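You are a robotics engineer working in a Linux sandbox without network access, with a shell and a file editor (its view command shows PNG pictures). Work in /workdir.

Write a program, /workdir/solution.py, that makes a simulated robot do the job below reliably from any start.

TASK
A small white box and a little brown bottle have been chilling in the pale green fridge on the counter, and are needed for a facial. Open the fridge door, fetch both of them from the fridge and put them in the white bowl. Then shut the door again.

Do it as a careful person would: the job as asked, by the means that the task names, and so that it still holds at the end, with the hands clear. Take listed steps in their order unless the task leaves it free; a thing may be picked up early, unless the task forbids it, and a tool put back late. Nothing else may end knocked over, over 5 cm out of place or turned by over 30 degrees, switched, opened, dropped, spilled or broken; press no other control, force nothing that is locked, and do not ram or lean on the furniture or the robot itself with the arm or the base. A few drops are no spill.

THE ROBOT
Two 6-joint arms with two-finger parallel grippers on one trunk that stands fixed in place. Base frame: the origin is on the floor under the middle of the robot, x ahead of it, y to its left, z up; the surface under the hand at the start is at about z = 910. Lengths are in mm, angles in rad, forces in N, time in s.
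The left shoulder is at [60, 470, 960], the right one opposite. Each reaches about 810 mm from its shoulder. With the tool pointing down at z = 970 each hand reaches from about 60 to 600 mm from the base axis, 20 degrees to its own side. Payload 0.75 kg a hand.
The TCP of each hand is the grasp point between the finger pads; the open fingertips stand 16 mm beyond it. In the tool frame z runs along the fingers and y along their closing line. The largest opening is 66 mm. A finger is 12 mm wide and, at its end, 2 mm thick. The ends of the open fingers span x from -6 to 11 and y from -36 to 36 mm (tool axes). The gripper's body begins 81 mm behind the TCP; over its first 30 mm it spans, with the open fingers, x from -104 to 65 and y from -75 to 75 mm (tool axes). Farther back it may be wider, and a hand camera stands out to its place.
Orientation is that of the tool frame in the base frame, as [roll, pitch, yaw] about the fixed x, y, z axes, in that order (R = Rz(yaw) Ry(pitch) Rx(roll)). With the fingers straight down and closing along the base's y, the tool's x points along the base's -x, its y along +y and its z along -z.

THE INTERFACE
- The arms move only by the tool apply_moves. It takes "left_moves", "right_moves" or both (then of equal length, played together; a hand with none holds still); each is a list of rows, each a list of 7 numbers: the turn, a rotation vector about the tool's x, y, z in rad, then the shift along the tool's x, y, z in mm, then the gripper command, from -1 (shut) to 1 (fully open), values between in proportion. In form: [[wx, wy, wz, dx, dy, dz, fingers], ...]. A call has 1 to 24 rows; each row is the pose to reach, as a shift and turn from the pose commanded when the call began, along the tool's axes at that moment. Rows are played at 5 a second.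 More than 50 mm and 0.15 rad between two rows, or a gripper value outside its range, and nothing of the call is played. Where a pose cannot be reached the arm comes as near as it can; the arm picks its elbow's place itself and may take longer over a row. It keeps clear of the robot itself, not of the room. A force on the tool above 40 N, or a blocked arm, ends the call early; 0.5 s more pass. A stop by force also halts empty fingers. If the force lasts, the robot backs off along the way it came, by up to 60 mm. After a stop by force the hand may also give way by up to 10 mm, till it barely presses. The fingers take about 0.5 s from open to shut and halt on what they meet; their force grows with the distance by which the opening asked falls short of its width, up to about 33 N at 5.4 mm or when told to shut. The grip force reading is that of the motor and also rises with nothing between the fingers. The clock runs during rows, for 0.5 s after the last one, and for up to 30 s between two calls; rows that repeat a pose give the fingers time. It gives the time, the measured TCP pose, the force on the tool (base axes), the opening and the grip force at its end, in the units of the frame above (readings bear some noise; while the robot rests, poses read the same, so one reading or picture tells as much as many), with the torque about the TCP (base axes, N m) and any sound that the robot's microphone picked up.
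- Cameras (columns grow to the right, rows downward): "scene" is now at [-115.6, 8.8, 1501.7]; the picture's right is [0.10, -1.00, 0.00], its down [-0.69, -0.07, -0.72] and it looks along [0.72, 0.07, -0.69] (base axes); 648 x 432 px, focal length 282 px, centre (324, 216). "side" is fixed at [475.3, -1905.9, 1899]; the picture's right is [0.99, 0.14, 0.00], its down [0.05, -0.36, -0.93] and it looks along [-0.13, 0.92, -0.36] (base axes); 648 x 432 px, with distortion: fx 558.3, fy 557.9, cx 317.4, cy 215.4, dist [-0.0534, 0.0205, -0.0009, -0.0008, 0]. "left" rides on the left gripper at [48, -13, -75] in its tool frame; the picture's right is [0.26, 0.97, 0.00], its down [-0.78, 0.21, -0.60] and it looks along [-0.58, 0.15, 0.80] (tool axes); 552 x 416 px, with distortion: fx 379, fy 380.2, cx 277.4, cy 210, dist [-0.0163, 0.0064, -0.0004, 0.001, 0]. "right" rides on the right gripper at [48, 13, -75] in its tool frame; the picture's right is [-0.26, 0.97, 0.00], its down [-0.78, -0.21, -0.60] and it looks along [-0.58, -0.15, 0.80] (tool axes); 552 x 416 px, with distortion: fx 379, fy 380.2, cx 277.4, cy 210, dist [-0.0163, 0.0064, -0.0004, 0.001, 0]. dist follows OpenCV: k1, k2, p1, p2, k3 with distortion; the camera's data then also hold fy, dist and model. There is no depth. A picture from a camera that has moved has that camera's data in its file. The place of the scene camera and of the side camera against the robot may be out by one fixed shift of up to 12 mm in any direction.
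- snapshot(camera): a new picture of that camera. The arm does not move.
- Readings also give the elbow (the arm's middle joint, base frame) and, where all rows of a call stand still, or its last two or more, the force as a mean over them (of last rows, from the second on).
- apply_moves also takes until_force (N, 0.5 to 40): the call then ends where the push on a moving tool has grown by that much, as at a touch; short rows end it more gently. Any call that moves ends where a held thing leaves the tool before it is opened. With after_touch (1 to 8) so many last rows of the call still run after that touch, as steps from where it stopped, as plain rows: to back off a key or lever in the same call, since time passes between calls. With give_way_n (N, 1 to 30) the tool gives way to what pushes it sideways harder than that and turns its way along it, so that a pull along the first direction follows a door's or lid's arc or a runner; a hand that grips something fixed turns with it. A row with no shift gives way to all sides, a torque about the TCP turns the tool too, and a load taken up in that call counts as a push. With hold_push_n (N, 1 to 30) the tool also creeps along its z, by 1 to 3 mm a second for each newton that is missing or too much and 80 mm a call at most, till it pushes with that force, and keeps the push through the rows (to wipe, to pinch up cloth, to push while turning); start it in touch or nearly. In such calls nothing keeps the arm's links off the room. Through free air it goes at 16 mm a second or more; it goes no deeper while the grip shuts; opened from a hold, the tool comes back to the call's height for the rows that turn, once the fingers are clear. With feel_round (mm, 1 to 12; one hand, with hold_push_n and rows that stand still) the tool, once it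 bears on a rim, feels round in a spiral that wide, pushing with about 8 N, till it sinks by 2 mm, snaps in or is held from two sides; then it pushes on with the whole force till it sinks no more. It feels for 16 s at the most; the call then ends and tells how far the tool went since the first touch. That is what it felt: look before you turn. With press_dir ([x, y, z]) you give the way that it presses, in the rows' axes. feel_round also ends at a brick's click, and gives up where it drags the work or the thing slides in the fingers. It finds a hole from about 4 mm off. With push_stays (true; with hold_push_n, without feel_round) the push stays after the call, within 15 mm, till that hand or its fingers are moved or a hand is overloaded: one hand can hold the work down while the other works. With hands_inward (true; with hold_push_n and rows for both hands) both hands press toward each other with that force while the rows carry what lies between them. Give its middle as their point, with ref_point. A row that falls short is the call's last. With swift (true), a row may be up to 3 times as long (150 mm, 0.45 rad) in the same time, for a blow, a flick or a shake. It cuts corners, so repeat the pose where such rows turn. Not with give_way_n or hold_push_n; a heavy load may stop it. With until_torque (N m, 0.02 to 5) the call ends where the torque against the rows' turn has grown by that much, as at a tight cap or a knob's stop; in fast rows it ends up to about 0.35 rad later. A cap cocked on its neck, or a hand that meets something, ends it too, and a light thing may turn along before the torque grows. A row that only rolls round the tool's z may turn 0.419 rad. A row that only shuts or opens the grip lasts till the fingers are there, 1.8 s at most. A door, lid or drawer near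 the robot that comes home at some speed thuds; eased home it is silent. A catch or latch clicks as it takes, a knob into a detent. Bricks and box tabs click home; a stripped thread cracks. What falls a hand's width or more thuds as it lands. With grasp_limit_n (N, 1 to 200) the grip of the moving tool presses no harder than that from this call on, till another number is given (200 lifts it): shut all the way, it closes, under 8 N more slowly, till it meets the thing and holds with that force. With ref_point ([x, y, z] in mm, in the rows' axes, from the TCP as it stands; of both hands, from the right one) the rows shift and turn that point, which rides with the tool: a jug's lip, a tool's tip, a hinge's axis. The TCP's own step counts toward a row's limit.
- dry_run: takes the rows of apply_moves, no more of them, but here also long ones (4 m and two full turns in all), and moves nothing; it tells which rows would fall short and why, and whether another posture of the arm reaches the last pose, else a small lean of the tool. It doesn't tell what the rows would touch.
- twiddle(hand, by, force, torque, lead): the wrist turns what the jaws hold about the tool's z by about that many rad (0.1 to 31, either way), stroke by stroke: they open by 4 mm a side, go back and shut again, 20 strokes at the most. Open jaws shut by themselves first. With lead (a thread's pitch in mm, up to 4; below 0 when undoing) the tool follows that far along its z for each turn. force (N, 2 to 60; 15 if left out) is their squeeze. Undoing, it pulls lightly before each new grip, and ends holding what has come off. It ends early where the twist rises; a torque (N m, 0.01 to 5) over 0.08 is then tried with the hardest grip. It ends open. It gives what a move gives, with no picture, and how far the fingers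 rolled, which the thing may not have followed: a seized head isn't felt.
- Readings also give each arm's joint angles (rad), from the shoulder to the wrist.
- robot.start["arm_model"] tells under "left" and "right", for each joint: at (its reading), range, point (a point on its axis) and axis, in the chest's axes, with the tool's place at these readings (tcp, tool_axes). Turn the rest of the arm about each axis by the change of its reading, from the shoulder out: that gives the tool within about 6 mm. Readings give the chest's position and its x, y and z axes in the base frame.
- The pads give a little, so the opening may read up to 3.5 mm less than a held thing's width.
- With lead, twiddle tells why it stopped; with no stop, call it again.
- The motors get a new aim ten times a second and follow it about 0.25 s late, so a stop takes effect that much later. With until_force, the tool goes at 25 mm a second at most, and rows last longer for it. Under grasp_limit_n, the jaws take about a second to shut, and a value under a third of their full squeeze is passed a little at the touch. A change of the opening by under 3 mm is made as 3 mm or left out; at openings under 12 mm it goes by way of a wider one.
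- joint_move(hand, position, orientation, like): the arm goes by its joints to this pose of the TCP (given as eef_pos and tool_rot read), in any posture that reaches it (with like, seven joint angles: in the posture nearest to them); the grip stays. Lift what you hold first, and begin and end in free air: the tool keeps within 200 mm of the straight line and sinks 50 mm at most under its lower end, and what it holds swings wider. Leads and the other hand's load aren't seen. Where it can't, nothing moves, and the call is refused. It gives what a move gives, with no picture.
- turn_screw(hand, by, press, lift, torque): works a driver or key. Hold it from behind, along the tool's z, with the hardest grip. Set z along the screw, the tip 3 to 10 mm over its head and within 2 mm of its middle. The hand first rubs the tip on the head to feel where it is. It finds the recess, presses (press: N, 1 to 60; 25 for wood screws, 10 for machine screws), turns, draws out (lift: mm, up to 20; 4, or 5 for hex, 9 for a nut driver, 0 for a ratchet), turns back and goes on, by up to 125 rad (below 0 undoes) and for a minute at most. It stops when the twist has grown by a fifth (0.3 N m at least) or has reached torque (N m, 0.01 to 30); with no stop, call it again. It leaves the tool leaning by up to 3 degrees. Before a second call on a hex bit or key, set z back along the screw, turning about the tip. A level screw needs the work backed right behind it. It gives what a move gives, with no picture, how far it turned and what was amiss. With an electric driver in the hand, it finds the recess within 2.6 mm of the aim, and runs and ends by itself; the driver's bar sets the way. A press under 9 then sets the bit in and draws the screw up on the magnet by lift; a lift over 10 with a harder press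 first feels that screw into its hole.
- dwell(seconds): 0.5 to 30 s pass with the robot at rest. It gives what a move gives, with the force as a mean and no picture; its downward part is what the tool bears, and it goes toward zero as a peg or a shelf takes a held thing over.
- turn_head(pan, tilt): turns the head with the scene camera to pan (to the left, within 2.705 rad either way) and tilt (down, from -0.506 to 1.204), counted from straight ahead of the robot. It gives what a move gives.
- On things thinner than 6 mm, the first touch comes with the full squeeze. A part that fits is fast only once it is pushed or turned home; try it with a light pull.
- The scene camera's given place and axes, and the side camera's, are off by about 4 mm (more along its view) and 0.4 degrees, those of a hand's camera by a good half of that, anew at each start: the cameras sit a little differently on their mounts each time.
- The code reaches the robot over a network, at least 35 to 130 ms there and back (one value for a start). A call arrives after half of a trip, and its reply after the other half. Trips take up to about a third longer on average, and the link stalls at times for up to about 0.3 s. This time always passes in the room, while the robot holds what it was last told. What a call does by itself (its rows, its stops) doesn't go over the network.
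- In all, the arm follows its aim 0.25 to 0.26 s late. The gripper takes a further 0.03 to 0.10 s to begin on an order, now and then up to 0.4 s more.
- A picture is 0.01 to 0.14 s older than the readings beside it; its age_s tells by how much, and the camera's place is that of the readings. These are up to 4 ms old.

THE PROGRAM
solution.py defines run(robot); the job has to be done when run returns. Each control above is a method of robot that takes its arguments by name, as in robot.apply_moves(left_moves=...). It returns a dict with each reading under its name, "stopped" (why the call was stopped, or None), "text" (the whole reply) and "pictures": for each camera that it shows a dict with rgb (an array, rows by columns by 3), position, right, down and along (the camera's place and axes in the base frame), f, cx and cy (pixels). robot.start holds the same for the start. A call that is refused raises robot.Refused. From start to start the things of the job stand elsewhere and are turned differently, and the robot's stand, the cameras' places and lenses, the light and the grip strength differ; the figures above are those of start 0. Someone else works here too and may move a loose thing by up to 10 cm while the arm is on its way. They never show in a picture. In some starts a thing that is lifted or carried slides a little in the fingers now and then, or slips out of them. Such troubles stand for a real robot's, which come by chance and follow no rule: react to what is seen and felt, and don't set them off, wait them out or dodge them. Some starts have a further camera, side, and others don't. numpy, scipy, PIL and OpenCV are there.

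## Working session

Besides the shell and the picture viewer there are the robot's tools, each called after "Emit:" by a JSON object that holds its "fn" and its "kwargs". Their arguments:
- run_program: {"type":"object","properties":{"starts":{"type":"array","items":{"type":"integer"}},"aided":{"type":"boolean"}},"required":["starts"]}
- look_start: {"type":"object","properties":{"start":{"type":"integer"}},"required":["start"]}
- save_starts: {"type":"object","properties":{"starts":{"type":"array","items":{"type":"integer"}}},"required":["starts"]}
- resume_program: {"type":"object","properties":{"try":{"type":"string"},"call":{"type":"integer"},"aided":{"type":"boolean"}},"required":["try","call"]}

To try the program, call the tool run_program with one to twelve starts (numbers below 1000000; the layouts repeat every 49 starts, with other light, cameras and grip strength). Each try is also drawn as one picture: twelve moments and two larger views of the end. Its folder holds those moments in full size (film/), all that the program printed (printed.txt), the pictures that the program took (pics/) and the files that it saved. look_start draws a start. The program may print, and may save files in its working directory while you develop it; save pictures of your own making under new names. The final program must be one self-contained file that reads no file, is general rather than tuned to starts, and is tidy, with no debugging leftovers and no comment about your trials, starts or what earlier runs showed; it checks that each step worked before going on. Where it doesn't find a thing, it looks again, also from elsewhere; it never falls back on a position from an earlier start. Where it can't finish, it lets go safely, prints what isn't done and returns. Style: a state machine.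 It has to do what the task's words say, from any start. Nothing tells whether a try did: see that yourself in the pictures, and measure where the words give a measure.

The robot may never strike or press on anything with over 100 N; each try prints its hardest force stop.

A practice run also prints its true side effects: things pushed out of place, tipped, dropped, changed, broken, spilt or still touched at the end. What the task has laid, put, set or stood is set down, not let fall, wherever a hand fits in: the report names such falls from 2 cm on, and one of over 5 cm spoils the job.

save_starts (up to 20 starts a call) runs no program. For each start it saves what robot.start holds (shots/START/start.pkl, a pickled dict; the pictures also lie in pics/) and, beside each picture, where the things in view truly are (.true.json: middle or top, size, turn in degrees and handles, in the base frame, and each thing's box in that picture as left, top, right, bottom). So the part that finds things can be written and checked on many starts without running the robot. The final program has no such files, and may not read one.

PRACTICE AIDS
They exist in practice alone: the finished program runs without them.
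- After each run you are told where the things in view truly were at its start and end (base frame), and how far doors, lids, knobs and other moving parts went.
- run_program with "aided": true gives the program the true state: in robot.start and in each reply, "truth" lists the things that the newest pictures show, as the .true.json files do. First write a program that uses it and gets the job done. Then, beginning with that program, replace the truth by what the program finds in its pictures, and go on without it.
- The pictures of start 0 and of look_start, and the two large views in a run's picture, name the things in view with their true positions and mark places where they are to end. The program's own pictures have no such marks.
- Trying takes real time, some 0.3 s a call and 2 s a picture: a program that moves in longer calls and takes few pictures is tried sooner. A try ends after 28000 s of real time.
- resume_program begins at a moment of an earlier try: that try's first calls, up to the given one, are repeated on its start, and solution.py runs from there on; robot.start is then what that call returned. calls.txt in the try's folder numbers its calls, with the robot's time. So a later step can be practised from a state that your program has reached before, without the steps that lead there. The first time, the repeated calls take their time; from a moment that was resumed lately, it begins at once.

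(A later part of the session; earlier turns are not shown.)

```bash
cd /workdir; sed -n 1,420p src/d_job.py
```

```text
# ---------------------------------------------------------------- room for the hand

FRIDGE_BLOCKS = [((-140, 110, 0), (140, 135, 310)), ((-140, -135, 0), (140, -110, 310)),
                 ((-140, -135, 0), (140, 135, FRIDGE_FLOOR)), ((-140, -135, 285), (140, 135, 310)),
                 ((-130, -110, 186), (140, 110, 194)), ((110, -135, 0), (140, 135, 310))]
HAND_BODY = np.concatenate([grid((-20, 20), span(75, 15), (-81, -96, -111)), cuboid((40, -30, -88), (65, 30, -68)),
                            grid(np.linspace(-104, -50, 7), span(22, 22), (-90, -81)), cuboid((-111, -22, -116), (-75, 22, -96)),
                            lathe([(35, -130), (35, -165), (35, -200)], 8)])


def finger_points(opening):
    return np.array([(x * a, y * (opening / 2 + b), z) for x in (-1, 1) for y in (-1, 1)
                     for a, b, z in ((6, 2, 16), (14, 9, 0), (21, 16, -16), (28, 22, -32), (25, 28, -60))])


def gap_to_block(points, low, high):
    beyond = np.maximum(np.subtract(low, points), np.subtract(points, high))
    return (np.linalg.norm(np.maximum(beyond, 0), axis=1) + np.minimum(beyond.max(1), 0)).min()


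def gap_to_column(points, radius, low, high):
    beyond = np.c_[np.linalg.norm(points[:, :2], axis=1) - radius, np.maximum(low - points[:, 2], points[:, 2] - high)]
    return (np.linalg.norm(np.maximum(beyond, 0), axis=1) + np.minimum(beyond.max(1), 0)).min()


def height_over_bowl(points):
    """How far points, given from the bowl's foot, could sink before one meets the bowl or the counter."""
    surface = np.interp(np.linalg.norm(points[:, :2], axis=1), (42, 50, 60, 67, 73, 80), (BOWL_FLOOR, 14, 31, BOWL_HEIGHT, BOWL_HEIGHT, 0))
    return (points[:, 2] - surface).min()


# ---------------------------------------------------------------- the two things to fetch

class Item:
    """A thing to fetch. It is taken near its top, by fingers that lean toward its foot; lying, it may be taken by either end."""

    def __init__(self):
        self.pose = self.way_out = None
        self.inside, self.in_bowl = True, False
        self.false_leads = []

    @property
    def lying(self):
        return self.pose.lean > 45

    @property
    def astray(self):
        """Whether it has been moved and is neither in the bowl nor seen in the fridge."""
        return bool(self.way_out) and not self.in_bowl and not (self.pose and self.inside)

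    @property
    def opening(self):
        return WIDE if self.pose is None or self.lying else self.snug_opening

    def grip_pose(self, pose, around, lean):
        if self.lying:
            rot = tool(bearing(-pose.rot[:, 2]) + around, 90 - lean)
            return pose.at(UP * self.grip_height * (1 if abs(around) < 90 else -1)) - rot[:, 2] * 5, rot
        rot = pose.rot @ tool(around, lean, 180)
        return pose.at(UP * self.grip_height) + rot[:, 2] * self.depth, rot

    def misfit(self, around):
        """What speaks against coming from this side."""
        if not self.lying:
            return self.misfit_standing(around)
        aslant = abs((around + 90) % 180 - 90)
        return 0.15 * aslant + 100 * (aslant > 30) + self.misfit_head_down * (abs(around) > 90)

    def is_held(self, width):
        return self.widths[0] < width < self.widths[1]

    def untried(self, spots, lying):
        """Those of the spots where it hasn't been sought in vain."""
        for lead in self.false_leads:
            if (lead.lean > 45) == lying:
                spots = spots[np.linalg.norm(spots - lead.pos, axis=1) > 40]
        return spots


class Bottle(Item):
    name, hull, colour, in_hand = 'bottle', FLASK, 'amber', BOTTLE
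    radius, half_width, half_height = 15, 14.5, 46.5
    grip_height, depth, snug_opening, squeeze, widths = 20.5, 3, 46, 15, (5, 32)
    misfit_head_down = 20

    def model(self, inside, lying):
        return BOTTLE

    def headings(self, step):
        return [0]

    def headings_in_hand(self, width, around):
        return [0]

    def misfit_standing(self, around):
        return 0


class Box(Item):
    name, hull, colour, in_hand = 'box', CARTON, 'blue', [('white', LID), ('paper', CARTON), ('blue', LABEL)]
    radius, half_width, half_height = 22, 16.5, 52.5
    grip_height, depth, snug_opening, squeeze, widths = 33.5, 6, WIDE, 8, (26, 51)
    misfit_head_down = 0

    def model(self, inside, lying):
        faces = [('white' if inside else 'pale', CARTON)]
        return faces + [('blue', LABEL)] if inside and not lying else faces

    def headings(self, step):
        return span(48, step)

    def headings_in_hand(self, width, around):
        return [0, 7] if width < 39 else span(16, 8) - around

    def misfit_standing(self, around):
        return 0.05 * abs((around + 45) % 90 - 45)


# ---------------------------------------------------------------- the job

AJAR, HANDOVER, DOOR_OPEN = 8.0, 28.0, 95.0
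HEAD_POSES = ((0.12, 0.7), (-0.05, 0.62), (0.35, 0.8), (0.12, 0.5))
WAITING = vec(280, 300, 1200), tool(-5, 30, 180)
LYING = [spin(a) @ turn((0, 1, 0), 90) for a in range(0, 360, 15)]


class Job:
    """The states are the methods from `survey` on; each returns the name of the next one."""

    def __init__(self, robot):
        self.robot = robot
        self.left, self.right = Arm(robot, 'left'), Arm(robot, 'right')
        self.items = [Bottle(), Box()]
        self.item = self.plan = None
        self.fridge = self.bowl = self.before = None
        self.bowl_shift, self.item_shift, self.askew = vec(0, 0, 0), vec(0, 0, 0), LEVEL
        self.angle = 0.0
        self.on_handle, self.lifted = None, False
        self.fetching = self.pulling = self.door_is_shut = True
        self.tries = Counter()

    # -- looking with the head

    def overview(self):
        view = View(self.robot.snapshot(camera='scene')['pictures']['scene'])
        for link in self.left.links() + self.right.links():
            view.hide_black(link)
        return view

    def overviews(self):
        """The usual picture, then others with the head turned elsewhere."""
        yield self.overview()
        for pan, tilt in HEAD_POSES[1:]:
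            self.robot.turn_head(pan=pan, tilt=tilt)
            view = self.overview()
            self.robot.turn_head(pan=HEAD_POSES[0][0], tilt=HEAD_POSES[0][1])
            yield view

    def see_bowl(self, view, reach=130):
        guess = self.bowl or Pose(vec(420, 230, COUNTER))
        bowl, share, score = find_on_counter(view, BOWL, guess, reach, 0)
        log('   see_bowl', bowl.pos, 'q%.2f s%.2f' % (share, score))
        if share > 0.6 and score > 0.3:
            self.bowl = bowl
        return self.bowl is bowl

    def fit_cabinet(self, view, *angles):
        """The fridge's pose and the share of its outline that agrees, leaving out the door at these angles."""
        view = view.copy()
        for angle in angles:
            view.hide(door_pose(self.fridge, angle).at(DOOR[0][1]))
        fridge, share, score = find_on_counter(view, CABINET if min(angles) > 50 else CABINET[:1], self.fridge, 50, 20)
        log('   see_cabinet', fridge.pos, round(fridge.yaw, 1), 'q%.2f s%.2f' % (share, score))
        return fridge, share if score > 0.17 else 0

    def see_cabinet(self, view):
        fridge, share = self.fit_cabinet(view, self.angle)
        if share > (0.33 if self.angle > 50 else 0.55):
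            self.fridge = fridge
        return self.fridge is fridge

    def see_door(self):
        """Measure the door's angle; the hands have to be away from it. The hinge is taken to have stayed, unless it plainly hasn't."""
        for view in self.overviews():
            guess = door_pose(self.fridge, self.angle)
            rough, _ = search(view, DOOR, guess.pos[None], [spin(a) @ guess.rot for a in span(45, 1)], spacing=4)
            door, share = fit(view, DOOR, rough, (1.5, 1.5, 0.7), (0.2, 0.2, 3), (5, 4, 3, 2.5))
            moved, moved_share, _ = find_on_counter(view, DOOR, guess, 35, 30)
            log('   see_door', door.pos, round(door.yaw, 1), 'q%.2f' % share, 'free', moved.pos, round(moved.yaw, 1), 'q%.2f' % moved_share)
            if moved_share > max(share + 0.12, 0.35):
                door, share, self.angle = moved, moved_share, moved.yaw - self.fridge.yaw
                self.see_cabinet(view)
                self.fridge = Pose(door.pos - self.fridge.rot @ HINGE, self.fridge.rot)
            if share > 0.35:
                self.angle = door.yaw - self.fridge.yaw
                self.see_bowl(view)
                return
        raise Trouble("I can't see the door")

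    def see_in_fridge(self, view, item):
        spots = item.untried(self.fridge.at(grid(np.arange(-132, 80, 4), span(96, 3), [FRIDGE_FLOOR + item.half_height])), False)
        model = item.model(True, False)
        pose, score = search(view, model, spots, [self.fridge.rot], gap=1.5, spacing=2.5)
        log('   see_in_fridge', item.name, pose.pos, 's%.2f' % score)
        item.pose, item.inside = fit(view, model, pose, (5, 5, 0.5), (0.1, 0.1, 0.1), (2, 1.5))[0] if score > 0.22 else None, True

    def see_anywhere(self, view, item, gap, shift=0):
        """Ways in which the item may be standing or lying, on the counter or the fridge's floor: merit, pose, and whether inside."""
        view.hide(self.bowl.at(BOWL[0][1]) + shift, int(gap))
        for other in self.items:
            if other is not item and other.pose:
                view.hide(other.pose.at(other.hull) + shift, int(gap))
        counter = grid(np.arange(220, 700, 4), np.arange(-320, self.bowl.pos[1] + 160, 4), [COUNTER])
        local = self.fridge.local(counter)
        counter = counter[(np.abs(local[:, :2]) > (150, 145)).any(1) & (local[:, 0] > COUNTER_EDGE - 20) & (local[:, 0] < 0)]
        floor = self.fridge.at(grid(np.arange(-136, 80, 4), span(96, 4), [FRIDGE_FLOOR]))
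        leads = []
        for inside, surface in ((False, counter), (True, floor)):
            for lying, height, turns in ((True, item.half_width, LYING), (False, item.half_height, [spin(a) for a in item.headings(15)])):
                spots, model = item.untried(surface + UP * height, lying) + shift, item.model(inside, lying)
                spots = spots[view.shows(spots)]
                if len(spots):
                    pose, score = search(view, model, spots, turns, gap, 2 * gap)
                    share = fit(view, model, pose, (6, 6, 4), (4, 4, 6), (1.5 * gap, gap, max(1.5, gap / 2)))[1]
                    log('   see_anywhere', item.name, inside, lying, len(spots), pose.pos, pose.rot[:, 2], 's%.2f q%.2f' % (score, share))
                    leads.append((min(share, 2 * score) + 0.05 * lying, pose.moved(-shift), inside))
        return sorted((lead for lead in leads if lead[0] > 0.55), key=lambda lead: -lead[0])

    # -- the door

    def bowl_in_way(self):
        """How far the bowl reaches into the door's sweep."""
        from_hinge = self.fridge.local(self.bowl.pos) - HINGE
        return DOOR_SWEEP + BOWL_RADIUS + 2 - np.hypot(*from_hinge[:2]) if from_hinge[0] < 20 else 0

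    @property
    def outward(self):
        """The way to pull the shut door: a little toward the handle's side, so that the fridge doesn't turn."""
        return spin(-12) @ -self.fridge.rot[:, 0]

    def handle(self, angle):
        door = door_pose(self.fridge, angle)
        return Pose(door.at(BAR), door.rot)

    def door_grip(self, arm, angle):
        """The hand's pose on the handle at this angle of the door.

        To pull, the left hand comes from the side and has a finger behind the bar, which would slip out of a straight pinch.
        To push, it comes from the front and higher up, clear of the filled bowl.
        """
        if arm is self.right:
            heading, pitch = next((pair for pair in ((20, 20), (25, 15), (30, 12), (35, 8))
                                   if arm.stretch(self.handle(0).pos, tool(*pair)) < 577), (40, 5))
            rot, up, depth = tool(heading + (85 - heading) * angle / DOOR_OPEN, pitch + (38 - pitch) * min(1, angle / 40)), -5, -1
        elif self.pulling:
            rot, up, depth = tool(self.fridge.yaw - 63 + 0.8 * angle, 30 + 0.18 * angle), 0, 4
        else:
            rot, up, depth = tool(self.fridge.yaw - 8 + 0.7 * angle, 15), 10, -1
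        return self.handle(angle).pos + arm.shift + UP * up + rot[:, 2] * depth, rot

    def sight_handle(self, arm):
        """Learn where the handle is in this arm's readings: how far off from a distance, then how far aside and up from close by."""
        handle = self.handle(self.angle)
        model, enough = (HANDLE_FROM_SIDE, 0.65) if arm is self.left and self.pulling else (HANDLE, 0.45)
        rot = self.door_grip(arm, self.angle)[1]
        ahead, level_view = unit(flat(rot[:, 2])), tool(bearing(rot[:, 2]), 36)
        for back in (230, 200, 170, 140):
            spot = handle.pos + flat(arm.shift) - ahead * back + UP * 10
            log('   far look', back, 'leeway %.0f' % arm.leeway(spot, level_view))
            if arm.leeway(spot, level_view) < 0 and back > 140:
                continue
            arm.move(spot, level_view, step=45, opening=WIDE, rest=1)
            seen, share = find_handle(arm.look(), model, handle.moved(flat(arm.shift)), 32, 60)
            log('   handle far', seen.pos - handle.pos, 'q%.2f' % share)
            if share > enough:
                arm.shift = flat(seen.pos - handle.pos)
                break
        else:
            raise Trouble("I can't see the handle")
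        for back, reach in ((100, 36), (60, 12)):
            pos, rot = self.door_grip(arm, self.angle)
            arm.move(pos - rot[:, 2] * back, rot, rest=1)
            arm.settle()
            view, guess = arm.look(), handle.moved(arm.shift)
            seen, share = find_handle(view, model, guess, 0, reach)
            if share > enough - 0.05:
                aside = np.cross(UP, unit(flat(seen.pos - view.pos)))
                arm.shift = flat(arm.shift) + aside * (aside @ (seen.pos - guess.pos)) + UP * np.clip(0.8 * (seen.pos - handle.pos)[2], -15, 15)
            log('   handle near', seen.pos - handle.pos, 'q%.2f' % share, 'shift', arm.shift)

    def take_handle(self, arm):
        """Grip the handle, and fit the hand's arc to where the fingers have come to rest."""
        fresh = self.on_handle is not arm
        if not fresh and arm.opening == 0:
            return self.check_handle(arm)
        if fresh:
            self.leave_handle()
            arm.park()
            self.sight_handle(arm)
            pos, rot = self.door_grip(arm, self.angle)
            arm.move(pos - rot[:, 2] * 25, step=20, opening=30, rest=1)
            arm.settle()
            self.on_handle = arm
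            arm.move(pos, step=12)
        arm.grip(0, grasp_limit_n=200)
        self.check_handle(arm)
        axes = self.handle(self.angle).rot
        miss = flat(arm.pos - self.door_grip(arm, self.angle)[0]) @ axes
        if not fresh:
            self.angle -= np.degrees(miss[0] / BAR[1])
        arm.shift, arm.lead = arm.shift + axes @ (miss * (fresh, 1, 0)), UP * arm.lead[2]
        log('   anchor', miss, 'shift', arm.shift, 'angle %.1f' % self.angle)

    def check_handle(self, arm):
        if not 5 < arm.width < 16:
            raise Trouble('the handle is not between the fingers')

    def leave_handle(self):
        arm, self.on_handle = self.on_handle, None
        if arm:
            arm.relax()
            arm.grip(32)
            clear = arm.goal - arm.goal_rot[:, 2] * 90 + UP * 20
            out = flat(clear - arm.shoulder)
            drawn_in = clear - unit(out) * max(0, np.linalg.norm(out) - 470) + UP * 50
            arm.try_follow([(pos, arm.goal_rot) for pos in (arm.goal - arm.goal_rot[:, 2] * 35, clear, drawn_in)], step=20)
            arm.park()

    def soft_way(self, arm):
        """The part of a pull on the shut door that lies across the arm, where the arm is a soft spring."""
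        across = unit(np.cross(UP, arm.pos - arm.shoulder))
        return across * (across @ self.outward)

    def draw_steadily(self, arm):
        """Raise the pull on the handle till the door comes.

        The arm is stiff along its length and soft across it, so each of the two parts of the pull is raised in its own way.
        """
        start, out = arm.pos.copy(), -self.fridge.rot[:, 0]
        pos, rot = self.door_grip(arm, self.angle)
        inward = unit(flat(arm.shoulder - pos))
        across = np.cross(inward, UP)
        draw, swivel = 2.0, 0.0
        for k in range(20):
            arm.try_follow([arm.swivelled(pos + inward * draw, rot, swivel)])
            log('   advance %.1f R %.1f T %.1f draw %.1f swivel %.1f' % ((arm.pos - start) @ out, -arm.force @ inward, -arm.force @ across, draw, swivel))
            if (arm.pos - start) @ out > 10 + abs(swivel):
                break
            pull, wish = -arm.force @ inward, min(20 + 1.4 * k, np.sqrt(max(0, 35 ** 2 - (arm.force @ across) ** 2)))
            draw += -1.5 if arm.stopped else np.clip((wish - pull) / 6, -1.5, 2.5)
            if pull > wish - 9:
                swivel += 0.45 * self.soft_way(arm) @ across
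        for angle, part in ((4, 0.5), (6, 0.2)):
            arm.try_follow([arm.swivelled(*self.door_grip(arm, angle), swivel * part)], step=8)

    def tug(self, arm):
        """Give the handle a short, brisk pull, which the fridge's own mass resists."""
        pos, rot = self.door_grip(arm, self.angle)
        arm.try_follow([(pos + self.outward * (32 + 4 * self.tries['catch']), rot)], step=48)

    def unlatch(self, arm):
        """Pull the door off its catch, and see that the fridge itself has stayed put."""
        start = arm.pos.copy()
        before, share_before = self.fit_cabinet(self.overview(), 0, AJAR)
        (self.tug if self.tries['catch'] else self.draw_steadily)(arm)
        self.tries['catch'] += 1
        arm.try_follow([self.door_grip(arm, AJAR)], step=8)
        self.check_handle(arm)
        view = self.overview()
        after, share_after = self.fit_cabinet(view, 0, AJAR)
        self.see_bowl(view)
        self.angle = AJAR
        slid = min(share_before, share_after) > 0.45 and np.linalg.norm(after.pos - before.pos) > 10
        log('   slid %.1f' % np.linalg.norm(after.pos - before.pos), 'came %.1f' % ((start - arm.pos) @ self.fridge.rot[:, 0]))
        if slid or (start - arm.pos) @ self.fridge.rot[:, 0] < 15:
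            self.swing(arm, 0)
            raise Trouble('the door sticks')

    def swing(self, arm, angle):
        while abs(angle - self.angle) > 0.1:
            end = self.angle + np.clip(angle - self.angle, -32, 32)
            arm.follow([self.door_grip(arm, a) for a in np.linspace(self.angle, end, 9)[1:]], step=25)
            self.angle = end
            self.check_handle(arm)

    def press_home(self, arm):
        """Ease the door on till its catch clicks, or till something holds the hand back."""
        soft = self.soft_way(arm)
        for k in range(13):
            if arm.heard_click or np.linalg.norm(flat(arm.pos - arm.goal)) > 32:
                break
            pos, rot = self.door_grip(arm, max(4.5 - 1.2 * k, -5))
            if not arm.try_follow([(pos - soft * 5 * max(0, k - 2), rot)]):
                break
        self.angle = 0.0

    # -- the items

    def wanted(self):
        return [item for item in self.items if self.fetching and not item.in_bowl and self.tries[item.name] < 7]

    def filled(self):
        return any(item.in_bowl for item in self.items)

    def holding(self):
        return self.item is not None and self.left.opening == 0 and self.item.is_held(self.left.width)

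    def room(self, pos, rot, item):
        """How far the left hand at this pose stays from everything but the item and what it rests on."""
        fingers = Pose(pos, rot).at(finger_points(item.opening))
        fingers[:, 2] += 14 * item.lying * (fingers[:, 2] < item.pose.pos[2] + 5)
        points = np.r_[fingers, Pose(pos, rot).at(HAND_BODY)]
        local = self.fridge.local(points)
        gaps = [gap_to_block(local, *block) for block in FRIDGE_BLOCKS]
        gaps += [gap_to_block(door_pose(self.fridge, self.angle).local(points), (0, 0, 0), (26, 267, 310)),
                 gap_to_column(self.bowl.local(points), BOWL_RADIUS, 0, BOWL_HEIGHT), points[:, 2].min() - COUNTER]
        gaps += [gap_to_column(other.pose.local(points), other.radius, -other.half_height, other.half_height)
                 for other in self.items if other is not item and other.pose]
        return min(gaps)
```

```bash
cd /workdir; sed -n 420,830p src/d_job.py
```

```text
        return min(gaps)

    def plan_grip(self, item):
        """The best way to take the item: its merit, the margin it leaves, and the fingers' way round it and lean."""
        def rated(around, lean):
            pos, rot = item.grip_pose(item.pose, around, lean)
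            reach = min(self.left.leeway(pos + self.item_shift - rot[:, 2] * back, rot) for back in (0, 40 * (not item.inside)))
            if reach < -10 or item.misfit(around) > 99:
                return -100, -100
            room = min(self.room(pos - rot[:, 2] * back, rot, item) + back / 10 for back in (0, 60))
            margin = min(reach, 16, room if item.inside else room - 8)
            over_counter = BOWL_FLOOR + item.half_height + item.grip_height + (HAND_BODY @ tool(0, lean, 180)[2]).min()
            return margin + 0.4 * (min(over_counter, 22) - 22) - item.misfit(around) - 0.03 * abs(lean - 20), margin

        leans = np.r_[np.arange(7.5, 35, 2.5), np.arange(35, 76, 5)]
        return max((*rated(around, lean), around, lean) for around in range(-180, 180, 5) for lean in leans)

    def over_bowl(self, lean):
        """The hand's axes over the bowl, and the level way in which its fingers point."""
        heading = bearing(self.bowl.pos - self.left.shoulder) + 25
        return tool(heading, lean, 180), spin(heading)[:, 0]

    def spot_bowl(self, view):
        """Learn from the left hand's picture where the bowl is in that hand's readings, and how the hand is askew."""
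        arm, rim = self.left, self.bowl.moved(UP * BOWL_HEIGHT)
        seen, share = find_near(view, RIM, rim.moved(self.bowl_shift), 45)
        if share > 0.6:
            self.bowl_shift, self.askew = arm.pos + (seen.pos - arm.pos) @ seen.rot - rim.pos, seen.rot
        log('   spot_bowl', self.bowl_shift, Rotation.from_matrix(seen.rot).as_rotvec() * 57.3, 'q%.2f' % share)
        return seen if share > 0.6 else None

    def look_at(self, target, pitch, distance):
        arm = self.left
        rot = tool(bearing(target - arm.shoulder) + 25, pitch, 180)
        arm.move(arm.vantage(target + self.bowl_shift, rot, distance), rot, step=45, opening=WIDE, rest=1)
        return arm.look()

    def sight_item(self, view, guess, inside, reach, headings=(0, -12, 12)):
        """The item's pose in a picture from the left hand, and the share of its outline that agrees."""
        item, lying = self.item, guess.lean > 45
        return find_near(view, item.model(inside, lying), guess, reach, headings if lying else (0,), 10 if lying or item.hull is CARTON else 0.1)

    def sight_bowl(self):
        """Look into the bowl with the empty hand. Gives the picture and the rim's pose in it."""
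        arm = self.left
        rot, ahead = self.over_bowl(25)
        for back, up in ((45, 160), (70, 200), (20, 240)):
            arm.move(self.bowl.pos + self.bowl_shift - ahead * back + UP * up, rot, step=40, opening=WIDE, rest=1)
            self.see_bowl(self.overview())
            view = arm.look()
            rim = self.spot_bowl(view)
            if rim:
                return view, rim
        raise Trouble("the hand's camera doesn't show the bowl")

    def bowl_holds(self, item):
        view, rim = self.sight_bowl()
        inner = view.silhouette(rim.at(RIM[0][1] * (0.94, 0.94, 1))) > view.hidden
        log('   marks', item.name, (inner & (view.maps[item.colour] > 0.6)).sum())
        return (inner & (view.maps[item.colour] > 0.6)).sum() > 120

    def carry(self, poses, step):
        """Like following the poses, but on after a slide in the fingers, or a stop by the friction that a stretched arm reads as force."""
        arm = self.left
        for pose in poses:
            for _ in range(12 if arm.stretch(arm.pos, arm.rot) > 570 else 3):
                arrived = arm.try_follow([pose], step=step)
                if not self.item.is_held(arm.width):
                    raise Trouble(f'the {self.item.name} slipped out of the fingers')
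                if arrived:
                    break
            else:
                raise Trouble(f'the left arm was stopped: {arm.stopped}')

    def see_held(self, view):
        """The held item's pose in the hand's axes; it may have slid or swung in the fingers."""
        arm, item, (around, lean) = self.left, self.item, self.plan
        hand, upright = Pose(arm.pos, arm.rot), arm.rot @ tool(0, lean, 180).T
        model = [(name, part - UP * item.grip_height) for name, part in item.in_hand]
        turns = [arm.rot @ tool(0, lean + a, 180).T @ spin(b) for a in sorted(span(70, 7), key=abs) if -25 < lean + a < 95
                 for b in item.headings_in_hand(arm.width, around)]
        between_pads = hand.at(grid(np.arange(-18, 28, 3), span(3, 3), np.arange(-18, 28, 3)))
        seen, share = best_fit(view, model, between_pads, turns, 9, 4, (4, 4, 4))
        log('   held', arm.rot.T @ (seen.pos - arm.pos), Rotation.from_matrix(upright.T @ seen.rot).as_euler('zyx', degrees=True), 'q%.2f' % share)
        if share < 0.38:
            seen = Pose(arm.pos - arm.rot[:, 2] * item.depth, upright)
        view.hide(seen.at(item.hull - UP * item.grip_height), 12)
        return Pose(hand.local(seen.at(-UP * item.grip_height)), arm.rot.T @ seen.rot)

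    def plan_rest(self, held, offset):
        """How to rest the held item this far beyond the bowl's middle, as upright as the hand has room for.

        Gives the fingers' lean, the hand's place and the item's pose, both from the bowl's foot.
        """
        item, plans = self.item, []
        hand = np.r_[finger_points(self.left.width), HAND_BODY]
        for lean in np.arange(13, 80, 1.5):
            rot, ahead = self.over_bowl(lean)
            rot = self.askew.T @ rot
            pose = Pose(vec(0, 0, 0), rot @ held.rot)
            pose = pose.moved(ahead * offset * np.clip(1.3 - pose.lean / 30, 0, 1))
            pose = pose.moved(-UP * height_over_bowl(pose.at(item.hull)))
            pos = pose.pos - rot @ held.pos
            plans.append((min(height_over_bowl(Pose(pos, rot).at(hand)), 6) - 0.2 * pose.lean, lean, pos, pose))
        log('   rest', *[(round(p[0], 1), p[1], p[2], round(p[3].lean)) for p in [max(plans, key=lambda plan: plan[0])]])
        return max(plans, key=lambda plan: plan[0])[1:]

    def withdraw(self):
        """Back the left hand out the way it came, and up."""
        arm = self.left
        if arm.pos[2] < WAITING[0][2] - 40:
            back = arm.goal - arm.goal_rot[:, 2] * 90
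            if np.hypot(*arm.wrist(back, arm.goal_rot)[:2]) < 170:
                back = arm.goal
            arm.try_follow([(back + UP * 15, arm.goal_rot), (flat(back) + UP * max(back[2] + 15, COUNTER + 230), arm.goal_rot)])
        if np.linalg.norm(arm.pos - WAITING[0]) > 150:
            arm.try_follow([((arm.goal + WAITING[0] * 2) / 3, arm.goal_rot)], step=45)
        arm.travel(*WAITING)

    # -- states

    def survey(self):
        self.left.park()
        self.right.park()
        self.robot.turn_head(pan=HEAD_POSES[0][0], tilt=HEAD_POSES[0][1])
        for view in self.overviews():
            rough, _, _ = find_on_counter(view, SHUT_FRIDGE, Pose(vec(670, -50, COUNTER)), 260, 0)
            fridge, share, score = find_on_counter(view, SHUT_FRIDGE, rough, 28, 20)
            log('   fridge', fridge.pos, round(fridge.yaw, 1), 'q%.2f s%.2f' % (share, score))
            if share > 0.35 and self.see_bowl(view, 300):
                self.fridge = fridge
                self.left.travel(*WAITING)
                self.sight_bowl()
                self.left.shift = self.item_shift = self.bowl_shift
                self.withdraw()
                return 'clear_way'
        raise Trouble("I can't see the fridge and the bowl")

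    def clear_way(self):
        """Shift the bowl with the shut fingers, no farther than the door needs: from within while it is empty, else from outside."""
        arm = self.left
        for _ in range(3):
            log('   lack %.1f' % self.bowl_in_way())
            if self.bowl_in_way() <= (1 if self.door_is_shut else 8):
                break
            away = unit(flat(self.bowl.pos - self.fridge.at(HINGE)))
            rot = tool(bearing(away) - 90, 85)
            arm.park()
            for distance in (230, 290):
                arm.move(arm.vantage(self.bowl.pos + UP * BOWL_HEIGHT, rot, distance), rot, step=45, opening=WIDE, rest=1)
                if self.spot_bowl(arm.look()):
                    break
            else:
                raise Trouble("the hand's camera doesn't show the bowl")
            start = self.bowl.pos + self.bowl_shift + UP * BOWL_HEIGHT + away * (-92 if self.filled() else 42)
            arm.move(start + UP * 100, opening=0, rest=1)
            arm.move(start, step=20, rest=1)
            arm.settle()
            for _ in range(3):
                arm.move(arm.goal + away * (self.bowl_in_way() + 2), step=6, rest=1)
                if not self.see_bowl(self.overview()) or self.bowl_in_way() <= 1:
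                    break
            arm.follow([(arm.goal - away * 15, rot), (arm.goal - away * 15 + UP * 120, rot)], step=25)
            arm.park()
            if not any(self.see_bowl(view) for view in self.overviews()):
                raise Trouble("I can't see the bowl")
        return 'open_door' if self.wanted() else 'shut_door'

    def open_door(self):
        """The left hand draws the door off its catch; the right one swings it wide and stays by the handle."""
        self.pulling = True
        if self.angle < 6:
            self.angle = 0.0
            self.take_handle(self.left)
            self.unlatch(self.left)
        self.door_is_shut = False
        if self.bowl_in_way() > 8:
            raise Trouble("the bowl is in the door's way")
        if self.angle < HANDOVER - 10:
            self.take_handle(self.left)
            self.swing(self.left, HANDOVER)
            self.leave_handle()
            self.see_door()
            if self.angle < HANDOVER - 10:
                raise Trouble('the door has not come along')
            return 'clear_way'
        if self.angle < DOOR_OPEN - 12:
            self.take_handle(self.right)
            self.swing(self.right, DOOR_OPEN)
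            self.right.grip(26)
        return 'find_item'

    def find_item(self):
        self.left.grip(max(self.left.opening, self.item.opening) if self.item else WIDE)
        self.withdraw()
        view = next((view for view in self.overviews() if self.see_bowl(view) and self.see_cabinet(view)), None)
        if not view:
            raise Trouble("I can't see the bowl and the open fridge")
        self.before = self.before or view
        if self.bowl_in_way() > 8 and not self.filled() and self.tries['bowl'] < 2:
            self.tries['bowl'] += 1
            return 'clear_way'
        wanted = self.wanted()
        if not wanted:
            return 'give_up' if any(item.astray for item in self.items) else 'clear_way'
        for item in wanted:
            self.see_in_fridge(view, item)
        item = self.item = wanted[0]
        self.tries[item.name] += 1
        return 'pick' if item.pose else 'search'

    def search(self):
        """Look for an item that isn't standing in the fridge: in the bowl, from the head, then from close by."""
        item = self.item
        if item.way_out and self.bowl_holds(item):
            item.in_bowl = True
            return 'find_item'
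        self.withdraw()
        view = self.overview()
        view.hide_unchanged(self.before)
        leads = self.see_anywhere(view, item, 1.5)
        front = self.fridge.at((-260, 20, 0))
        for target, pitch in ((self.fridge.at((-130, 0, FRIDGE_FLOOR)), 15), (front, 35), ((front + self.bowl.pos) / 2, 35), (self.bowl.pos, 35)):
            leads = leads or self.see_anywhere(self.look_at(target, pitch, 340), item, 5, self.bowl_shift)
        if not leads:
            item.false_leads.clear()
            raise Trouble(f"I can't find the {item.name}")
        if len(leads) > 1:
            view = self.look_at(leads[0][1].pos, 25, 320)
            leads = [(merit + self.sight_item(view, pose.moved(self.bowl_shift), inside, 50)[1], pose, inside) for merit, pose, inside in leads]
            log('   votes', [(round(m, 2), p.pos, round(p.lean), i) for m, p, i in leads])
        _, item.pose, item.inside = max(leads, key=lambda lead: lead[0])
        self.withdraw()
        return 'pick'

    def pick(self):
        arm, item = self.left, self.item
        merit, margin, around, lean = self.plan_grip(item)
        self.plan = around, lean
        guess = item.pose.moved(self.item_shift)
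        pos, rot = item.grip_pose(guess, around, lean)
        log('   plan', item.name, 'merit %.1f' % merit, around, lean, 'room %.0f' % self.room(pos - self.item_shift, rot, item), 'stretch %.0f' % arm.stretch(pos, rot))
        item.false_leads.append(item.pose)
        if margin < -12:
            raise Trouble(f'the hand has no room to take the {item.name}')
        if np.abs(arm.joints(pos, rot) - arm.angles)[6] > 1.2:
            arm.travel(WAITING[0] + vec(60, -60, -40), rot)
        arm.follow([(pos - rot[:, 2] * 130 + UP * 30, rot), (pos - rot[:, 2] * 100, rot)], step=45, opening=WIDE, rest=1)
        for reach, back, opening in ((45, 55, WIDE), (15, 25, item.opening), (10, 0, item.opening)):
            arm.settle()
            guess, share = self.sight_item(arm.look(), guess, item.inside, reach)
            log('   item', guess.pos - item.pose.pos, Rotation.from_matrix(guess.rot @ item.pose.rot.T).as_rotvec() * 57.3, 'q%.2f' % share)
            if share < (0.42 if item.inside or item.hull is FLASK else 0.65):
                raise Trouble(f"the {item.name} isn't where it seemed to be")
            pos, turned = item.grip_pose(guess, around, lean)
            rot = turned if item.lying else rot
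            arm.move(pos - rot[:, 2] * back, rot, step=20, opening=opening, rest=1)
        item.false_leads.clear()
        if not item.lying:
            arm.settle()
            self.item_shift = guess.pos - item.pose.pos
        arm.grip(0, grasp_limit_n=item.squeeze)
        if not item.is_held(arm.width):
            raise Trouble(f'the fingers missed the {item.name}')
        steps = ((0, 0), (30, 3), (42, 25), (70, 100)) if item.inside else ((0, 0), (30, 3), (120, 15))
        item.way_out = [(pos + UP * up - flat(rot[:, 2]) * back, rot) for up, back in steps]
        self.lifted = False
        return 'lift'

    def lift(self):
        if not self.lifted:
            self.carry(self.item.way_out[1:2], 15)
            self.left.settle(20, 1)
            self.lifted = True
        self.carry(self.item.way_out[2:], 15)
        return 'place'

    def place(self):
        """Stand the first item in the bowl's far half and the second in its near half."""
        arm, item = self.left, self.item
        first = not self.filled()
        clearance = UP * (80 if first else 115)
        if item.lying or not item.inside:
            self.withdraw()
        rot, ahead = self.over_bowl(self.plan[1])
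        back = np.clip(self.fridge.local(self.bowl.pos)[0] - COUNTER_EDGE - 25, 40, 110)
        hover = self.bowl.pos + self.bowl_shift - ahead * back + UP * (item.half_height + item.grip_height) + clearance
        self.carry([(flat(arm.goal) + UP * hover[2], arm.goal_rot), (hover, rot)], 35)
        for _ in range(5):
            if not any(self.see_bowl(view) for view in self.overviews()):
                raise Trouble("I can't see the bowl")
            view = arm.look(False)
            held = self.see_held(view)
            view.hide_fingers(arm.pos, arm.rot, arm.width)
            if item.hull is FLASK:
                self.spot_bowl(view)
            lean, pos, at_rest = self.plan_rest(held, (38 - item.radius) * (1 if first else -1))
            rot, ahead = self.over_bowl(lean)
            target = self.bowl.pos + self.bowl_shift + pos
            if np.linalg.norm(flat(target - arm.goal)) < 20:
                break
            self.carry([(target - ahead * 8 + clearance, rot)], 25)
        else:
            raise Trouble("the bowl doesn't stay put")
        self.carry([(target - ahead * 3 + UP * 22, rot)], 15)
        arm.settle()
        if np.linalg.norm(arm.pos - arm.goal) > 20:
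            self.carry([(target + clearance, rot)], 25)
            raise Trouble("the hand doesn't get to the bowl")
        self.carry([(target - UP * 3, rot)], 6)
        arm.grip(arm.width + 16)
        arm.move(arm.goal - rot[:, 2] * 35 + UP * 25, step=15)
        item.pose, item.inside = at_rest.moved(self.bowl.pos), False
        item.in_bowl = self.bowl_holds(item)
        if not item.in_bowl:
            raise Trouble(f"I don't see the {item.name} in the bowl")
        return 'find_item'

    def put_back(self):
        """Set the item down where it was taken."""
        way_in = self.item.way_out[::-1]
        self.withdraw()
        self.left.travel(WAITING[0] + vec(60, -60, -40), way_in[0][1])
        self.carry(way_in, 15)
        return 'find_item'

    def shut_door(self):
        """The right hand shuts the door; where the shut door is far for it, the left one does the last part."""
        self.left.park()
        arm, self.pulling = self.right, False
        if arm.stretch(self.handle(0).pos, tool(20, 20)) > 562:
            if self.angle > HANDOVER + 8:
                self.take_handle(arm)
                self.swing(arm, HANDOVER)
                self.leave_handle()
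                self.see_door()
            arm = self.left
        arm.heard_click = False
        self.take_handle(arm)
        self.swing(arm, min(self.angle, 6))
        self.press_home(arm)
        self.leave_handle()
        self.see_door()
        log('   shut? click', arm.heard_click, 'angle %.1f' % self.angle)
        self.door_is_shut = arm.heard_click and self.angle < 6
        if not self.door_is_shut:
            self.tries['shut_door'] += 1
            raise Trouble('the door has not clicked shut')
        return 'finish'

    def regain_door(self):
        self.leave_handle()
        self.left.park()
        self.right.park()
        self.see_door()
        return 'finish' if self.angle < 1.5 and not self.wanted() else 'clear_way'

    def give_up(self):
        arm = self.left
        self.leave_handle()
        if self.holding():
            arm.try_follow([(flat(arm.pos) + UP * (COUNTER + 10), arm.rot)], step=10, until_force=25)
            arm.grip(self.item.opening)
            self.withdraw()
        arm.park()
        self.right.park()
        return 'finish'

    def finish(self):
        undone = [f'the {item.name} is not in the bowl' for item in self.items if not item.in_bowl]
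        if not self.door_is_shut:
            undone.append('the door may not be shut')
        print('Not done: ' + '; '.join(undone) if undone else 'Both are in the bowl and the door is shut.')
        return None

    def after_trouble(self, state):
        """The state to go on with after this one has failed."""
        self.tries[state] += 1
        again = self.tries[state] < 4
        if state == 'give_up':
            return 'finish'
        if state == 'survey':
            return 'survey' if self.tries[state] < 2 else 'give_up'
        if state in ('lift', 'place', 'put_back') and self.holding():
            return state if again else 'give_up' if state == 'put_back' else 'put_back'
        if state in ('search', 'pick', 'lift', 'place', 'put_back'):
            return 'find_item'
        if not again and self.wanted():
            self.fetching = False
            return 'regain_door'
        return 'regain_door' if again else 'give_up'


def run(robot):
    job = Job(robot)
    state = 'survey'
    while state:
        log('== ' + state)
        try:
            state = getattr(job, state)()
        except (Trouble, robot.Refused) as trouble:
            print(f'{state}: {trouble}')
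            log('!! %s: %s' % (state, trouble))
            state = job.after_trouble(state)
```

```bash
cd /workdir; cat src/b_vision.py
```

```text
class Pose:
    def __init__(self, pos, rot=LEVEL):
        self.pos, self.rot = np.array(pos, float), rot

    def at(self, points):
        return self.pos + np.asarray(points, float) @ self.rot.T

    def local(self, points):
        return (np.asarray(points, float) - self.pos) @ self.rot

    def moved(self, by):
        return Pose(self.pos + by, self.rot)

    @property
    def yaw(self):
        return bearing(self.rot[:, 0])

    @property
    def lean(self):
        return np.degrees(np.arccos(np.clip(self.rot[2, 2], -1, 1)))


# ---------------------------------------------------------------- what the things look like
# A model is a list of convex parts, each with the colour map in which it stands out. The fridge
# and the bowl have their origin at their foot, the door at its hinge, the rest in their middle.

HINGE = vec(-170, -132, 0)
BAR = vec(-28, 242, 155)
DOOR_SWEEP = 268.5
FRIDGE_FLOOR, COUNTER_EDGE = 48.0, -370.0
SHUT_FRIDGE = [('mint', rounded((-170, -135, 15), (140, 135, 310), 10))]
CABINET = [('mint', rounded((-144, -135, 15), (136, 135, 310), 10)),
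           ('shade', cuboid((-143, -110, 62), (-142, 110, 294)))]
DOOR = [('mint', rounded((0, -3, 15), (26, 267, 310), 10))]
HANDLE = [('steel', lathe([(2, -55), (4, -53), (4.9, -50), (4.9, 50), (4, 53), (2, 55)], 16)),
          ('mint', DOOR[0][1] - BAR)]
HANDLE_FROM_SIDE = [('odd', tube([(0, 0, -47), (0, 0, 47)], 5.5)),
                    *(('odd', tube([(3.3, 0, 52.6 * end), (11, 0, 56 * end), (25, 0, 56 * end)], 5.5)) for end in (-1, 1))]

BOWL_RADIUS, BOWL_HEIGHT, BOWL_FLOOR = 70.0, 56.0, 7.0
BOWL = [('pale', lathe([(70, 56), (70, 54), (63, 30), (52, 12), (42, 1)], 36))]
RIM = [('pale', BOWL[0][1] - UP * BOWL_HEIGHT)]

ARCH = [(-16, 12.5 * np.cos(a), 18 + 12.5 * np.sin(a)) for a in np.linspace(0, np.pi, 13)]
LABEL = np.array(ARCH + [(-16, -12.5, -16), (-16, 12.5, -16)])
CARTON = cuboid((-16, -17.5, -52.5), (16, 17.5, 52.5))
LID = cuboid((-16, -17.5, 52), (16, 17.5, 52.5))
FLASK = lathe([(14.5, -46.5), (14.5, 2.5), (8.4, 27.5), (4, 46.5)])
BOTTLE = [('amber', lathe([(14.5, -1.5), (14.5, 2.5), (13.3, 7.5), (10.8, 11.2), (8, 13)])),
          ('gold', lathe([(8.4, 13), (8.4, 27.5)])),
          ('black', lathe([(5.2, 28), (5.2, 43.5), (3, 46.5)]))]


def door_pose(fridge, angle):
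    return Pose(fridge.at(HINGE), fridge.rot @ spin(angle))


# ---------------------------------------------------------------- vision

class View:
    """A picture with its camera, and colour maps that hardly depend on brightness and colour cast."""

    def __init__(self, picture):
        self.pos = np.array(picture['position'], float)
        u, _, vt = np.linalg.svd(np.array([picture['right'], picture['down'], picture['along']], float))
        self.axes = u @ vt
        self.focal = vec(picture['f'], picture.get('fy') or picture['f'])
        self.centre = vec(picture['cx'], picture['cy'])
        self.dist = np.zeros(5) if picture.get('dist') is None else np.array(picture['dist'], float)
        rgb = np.asarray(picture['rgb'], np.float32)
        self.hidden = np.zeros(rgb.shape[:2], np.uint8)
        self.colour = np.log(cv2.GaussianBlur(rgb, (0, 0), 0.6) + 12)
        r, g, b = np.moveaxis(self.colour, -1, 0)
        light = (r + g + b) / 3
        bright = light >= np.percentile(light, 60)
        light, cool, red = (m - np.median(m[bright]) for m in (light, b - r, r - g))
        green = -red - 0.25 * cool
        self.maps = {'mint': np.clip(green, -0.06, 0.1) * 10 + np.clip(cool, -0.3, 0.15) * 2,
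                     'shade': np.clip(-light, -0.1, 0.8) * 2.5,
                     'steel': -np.clip(green, -0.1, 0.1) * 7 - np.clip(cool, -0.5, 0.15) * 1.5 + np.clip(-light - 0.15, 0, 0.6),
                     'pale': np.clip(cool, -0.4, 0.3) * 4,
                     'paper': np.clip(light, -1.5, 0.1) * 1.2 + np.clip(cool, -0.4, 0.3) * 3,
                     'blue': np.clip(cool, 0, 0.6) * 2.2,
                     'amber': np.clip(red, 0, 0.6) * 1.6 + np.clip(-light, 0, 1.2) * 0.4,
                     'gold': np.clip(-cool - 1.6 * red, 0, 0.6) * 2,
                     'black': np.clip(-light - np.clip(-cool, 0, 2), 0, 1.6) * 1.2,
                     'white': light * 2.5 + np.clip(red, -0.1, 0.06) * 8,
                     'odd': self.oddness()}

    def oddness(self):
        """How much each pixel differs from its wider surroundings."""
        small = cv2.resize(self.colour, None, fx=0.25, fy=0.25, interpolation=cv2.INTER_AREA)
        usual = cv2.medianBlur(np.clip((small - 2.5) * 80, 0, 255).astype(np.uint8), 21).astype(np.float32) / 80 + 2.5
        change = self.colour - cv2.resize(usual, self.colour.shape[1::-1])
        light = change.mean(2, keepdims=True)
        return np.clip(2 * np.abs(light[..., 0]) + 10 * np.linalg.norm(change - light, axis=2), 0, 1)

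    def project(self, points):
        q = (np.asarray(points, float) - self.pos) @ self.axes.T
        n = q[..., :2] / np.maximum(q[..., 2:], 5)
        r2 = np.minimum((n ** 2).sum(-1, keepdims=True), 2)
        return n * (1 + r2 * (self.dist[0] + r2 * self.dist[1])) * self.focal + self.centre - 0.5

    def ray(self, pixel):
        n = (np.asarray(pixel, float) + 0.5 - self.centre) / self.focal
        n = n / (1 + (n @ n) * (self.dist[0] + (n @ n) * self.dist[1]))
        return unit(np.append(n, 1) @ self.axes)

    def silhouette(self, points, margin=0):
        mask = np.zeros_like(self.hidden)
        hull = cv2.convexHull(np.clip(self.project(points), -5000, 5000).astype(np.int32))
        cv2.fillConvexPoly(mask, hull, 1)
        return cv2.polylines(mask, [hull], True, 1, 2 * margin + 1)

    def hide(self, points, margin=3):
        self.hidden |= self.silhouette(points, margin)

    def hide_fingers(self, pos, rot, width):
        edges_of_finger = ((8, 0, 17), (8, 3, 17), (25, 0, -30), (20, 22, -34), (27, 0, -52), (24, 28, -52))
        for side in (-1, 1):
            self.hide(Pose(pos, rot).at([(a * x, side * (width / 2 + 1 + y), z) for x, y, z in edges_of_finger for a in (-1, 1)]))

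    def hide_black(self, points):
        """Hide what is large and black within the outline of these points."""
        dark = (self.maps['black'] > 0.6) * self.silhouette(points)
        self.hidden |= cv2.dilate(cv2.morphologyEx(dark, cv2.MORPH_OPEN, np.ones((5, 5), np.uint8)), np.ones((9, 9), np.uint8))

    def hide_unchanged(self, earlier):
        change = cv2.GaussianBlur(self.colour - earlier.colour, (0, 0), 1.0)
        change = np.abs(change - np.median(change, axis=(0, 1))).max(2) > 0.14
        self.hidden |= 1 - cv2.dilate(change.astype(np.uint8), np.ones((9, 9), np.uint8))

    def copy(self):
        twin = copy.copy(self)
        twin.hidden = self.hidden.copy()
        return twin

    def shows(self, points):
        columns, rows = np.rint(self.project(points)).astype(int).T
        height, width = self.hidden.shape
        return np.pad(self.hidden, 1, constant_values=1)[np.clip(rows, -1, height) + 1, np.clip(columns, -1, width) + 1] == 0


def sample(image, pixels, outside=0):
    uv = np.asarray(pixels, np.float32)
    return cv2.remap(image, uv[..., 0], uv[..., 1], cv2.INTER_LINEAR, borderMode=cv2.BORDER_CONSTANT, borderValue=outside)


def outline(view, part, pose, spacing=3.0):
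    """Points of a convex part along its outline in the picture, with the outline's outward normals."""
    uv = view.project(pose.at(part)).astype(np.float32)
    i = cv2.convexHull(uv, returnPoints=False)[:, 0]
    j = np.roll(i, -1)
    edge = uv[j] - uv[i]
    length = np.linalg.norm(edge, axis=1) + 1e-9
    ends = np.r_[0, np.cumsum(length)]
    n = int(np.clip(ends[-1] / spacing, 12, 1000 / spacing))
    along = (np.arange(n) + 0.5) * ends[-1] / n
    k = np.searchsorted(ends, along) - 1
    f = ((along - ends[k]) / length[k])[:, None]
    return part[i[k]] * (1 - f) + part[j[k]] * f, np.c_[edge[k, 1], -edge[k, 0]] / length[k, None]


def search(view, model, spots, turns=(LEVEL,), gap=2.5, spacing=8.0):
    """The pose among these whose outlines have the most contrast, and that contrast."""
    best, score = None, -np.inf
    maps = {name: np.where(view.hidden > 0, np.nan, cv2.GaussianBlur(view.maps[name], (0, 0), gap / 2)).astype(np.float32)
            for name, _ in model}
    tiles = (spots - spots.min(0)) // 130 @ (1, 100, 10000)
    for some in (spots[tiles == tile] for tile in np.unique(tiles)):
        for rot in turns:
            total = 0
            for name, part in model:
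                points, normals = outline(view, part, Pose(some.mean(0), rot), spacing)
                uv = view.project(some[:, None] + points @ rot.T)
                step = sample(maps[name], uv - gap * normals, np.nan) - sample(maps[name], uv + gap * normals, np.nan)
                seen = np.isfinite(step)
                total = total + np.where(seen, np.clip(step, -0.4, 0.7), 0).sum(1) / (0.6 * seen.sum(1) + 0.4 * len(points)) / len(model)
            if total.max() > score:
                best, score = Pose(some[total.argmax()], rot), total.max()
    return best, score


def edges(view, model, pose, reach):
    """For points on the model's outlines: normal, nearest edge in the picture, its strength, and whether it is in view."""
    found = []
    offsets = np.arange(-reach - 1.5, reach + 1.6, 0.5)
    for name, part in model:
        points, normals = outline(view, part, pose)
        uv = view.project(pose.at(points))
        lines = uv[:, None] + offsets[:, None] * normals[:, None]
        covered = sample(view.hidden, lines, 1)
        slope = -5 * gaussian_filter1d(sample(view.maps[name], lines), 1.6, axis=1, order=1, mode='nearest')
        slope[cv2.dilate(covered, np.ones((1, 7), np.uint8)) > 0] = 0
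        k = np.clip((slope * np.exp(-0.5 * (offsets / reach) ** 2)).argmax(1), 1, len(offsets) - 2)
        a, b, c = (slope[np.arange(len(k)), k + d] for d in (-1, 0, 1))
        peak = offsets[k] + 0.5 * np.clip(0.5 * (a - c) / np.minimum(a - 2 * b + c, -1e-6), -1, 1)
        seen = covered[:, len(offsets) // 2] == 0
        found.append((points, normals, uv + peak[:, None] * normals, np.clip(b / 0.35, 0, 1) * seen, seen))
    return [np.concatenate(column) for column in zip(*found)]


def fit(view, model, guess, slack, twist, reaches=(9, 6, 4, 3, 2.5)):
    """Pull the model's outlines onto the picture's edges. Gives the pose and the share of the outline that agrees.

    slack (mm) and twist (degrees) tell how far the pose may plausibly be from the guess, along and about x, y and z.
    """
    spread = np.r_[slack, np.radians(twist)]
    change = np.zeros(6)

    def changed(x):
        return Pose(guess.pos + x[:3], Rotation.from_rotvec(x[3:]).as_matrix() @ guess.rot)

    def misses(x):
        return ((view.project(changed(x).at(points)) - targets) * normals).sum(1)

    for reach in reaches:
        points, normals, targets, strength, seen = edges(view, model, changed(change), reach)
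        for _ in range(3):
            miss = misses(change)
            slopes = np.stack([(misses(change + step) - miss) / step.sum() for step in np.diag([0.1] * 3 + [1e-3] * 3)], 1)
            weight = strength / (1 + (miss / max(0.8, reach / 3)) ** 2) / max(1.5, reach / 3) ** 2
            change = change - np.linalg.solve(slopes.T @ (weight[:, None] * slopes) + np.diag(spread ** -2),
                                              slopes.T @ (weight * miss) + change / spread ** 2)
    agrees = (strength > 0.4) & (abs(misses(change)) < 1.5)
    return changed(change), agrees.sum() / max(seen.sum(), 0.5 * len(seen))


def find_on_counter(view, model, guess, reach, twist):
    """Find a large thing that stands on the counter, within reach and twist of where it is expected."""
    for step, turn_step in ((7, 5), (3, 2)):
        spots = guess.pos + grid(span(reach, step), span(reach, step), [0])
        guess, score = search(view, model, spots, [spin(a) @ guess.rot for a in span(twist, turn_step)], spacing=6)
        reach, twist = min(reach, 12), min(twist, 4)
    pose, share = fit(view, model, guess, (12, 12, 0.7), (0.2, 0.2, 3 if twist else 0.1), (5, 4, 3, 2.5))
    return Pose(flat(pose.pos) + UP * COUNTER, spin(pose.yaw)), share, score


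def find_handle(view, model, guess, depth, reach):
    ahead = unit(flat(guess.pos - view.pos))
    spots = guess.pos + grid(span(depth, 8), span(reach, 2), span(36, 4)) @ np.array([ahead, np.cross(UP, ahead), UP])
    rough, _ = search(view, model, spots, [turn(ahead, a) @ guess.rot for a in span(9, 3)], gap=4)
    return fit(view, model, rough, (10, 10, 10), (3, 3, 3))


def best_fit(view, model, spots, turns, gap, slack, twist):
    """Search and fit with each of the turns in order, till one agrees well."""
    best, share = None, -1
    for rot in turns:
        rough, _ = search(view, model, spots, [rot], gap, 2 * gap)
        pose, agreement = fit(view, model, rough, (slack,) * 3, twist, (1.6 * gap, 1.2 * gap, gap, 4, 3, 2.5))
        if agreement > share:
            best, share = pose, agreement
        if share > 0.85:
            break
    return best, share


def find_near(view, model, guess, reach, headings=(0,), twist=0.1):
    """Find a small thing in a hand camera's picture, within reach of where it is expected. The hand may be askew."""
    sight = guess.pos - view.pos
    ahead = unit(sight)
    step = np.linalg.norm(sight) / 75
    offsets = grid(span(reach * 2 / 3, 10), span(reach, step), span(reach, step))
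    across = unit(np.cross(view.axes[1], ahead))
    spots = guess.pos + offsets @ np.array([ahead, across, np.cross(ahead, across)])
    tilts = [LEVEL] + [turn(spin(a)[:, 0], 7) for a in range(0, 360, 60)]
    return best_fit(view, model, spots, [tilt @ spin(a) @ guess.rot for tilt in tilts for a in headings], 5, 10, (5, 5, twist))
```

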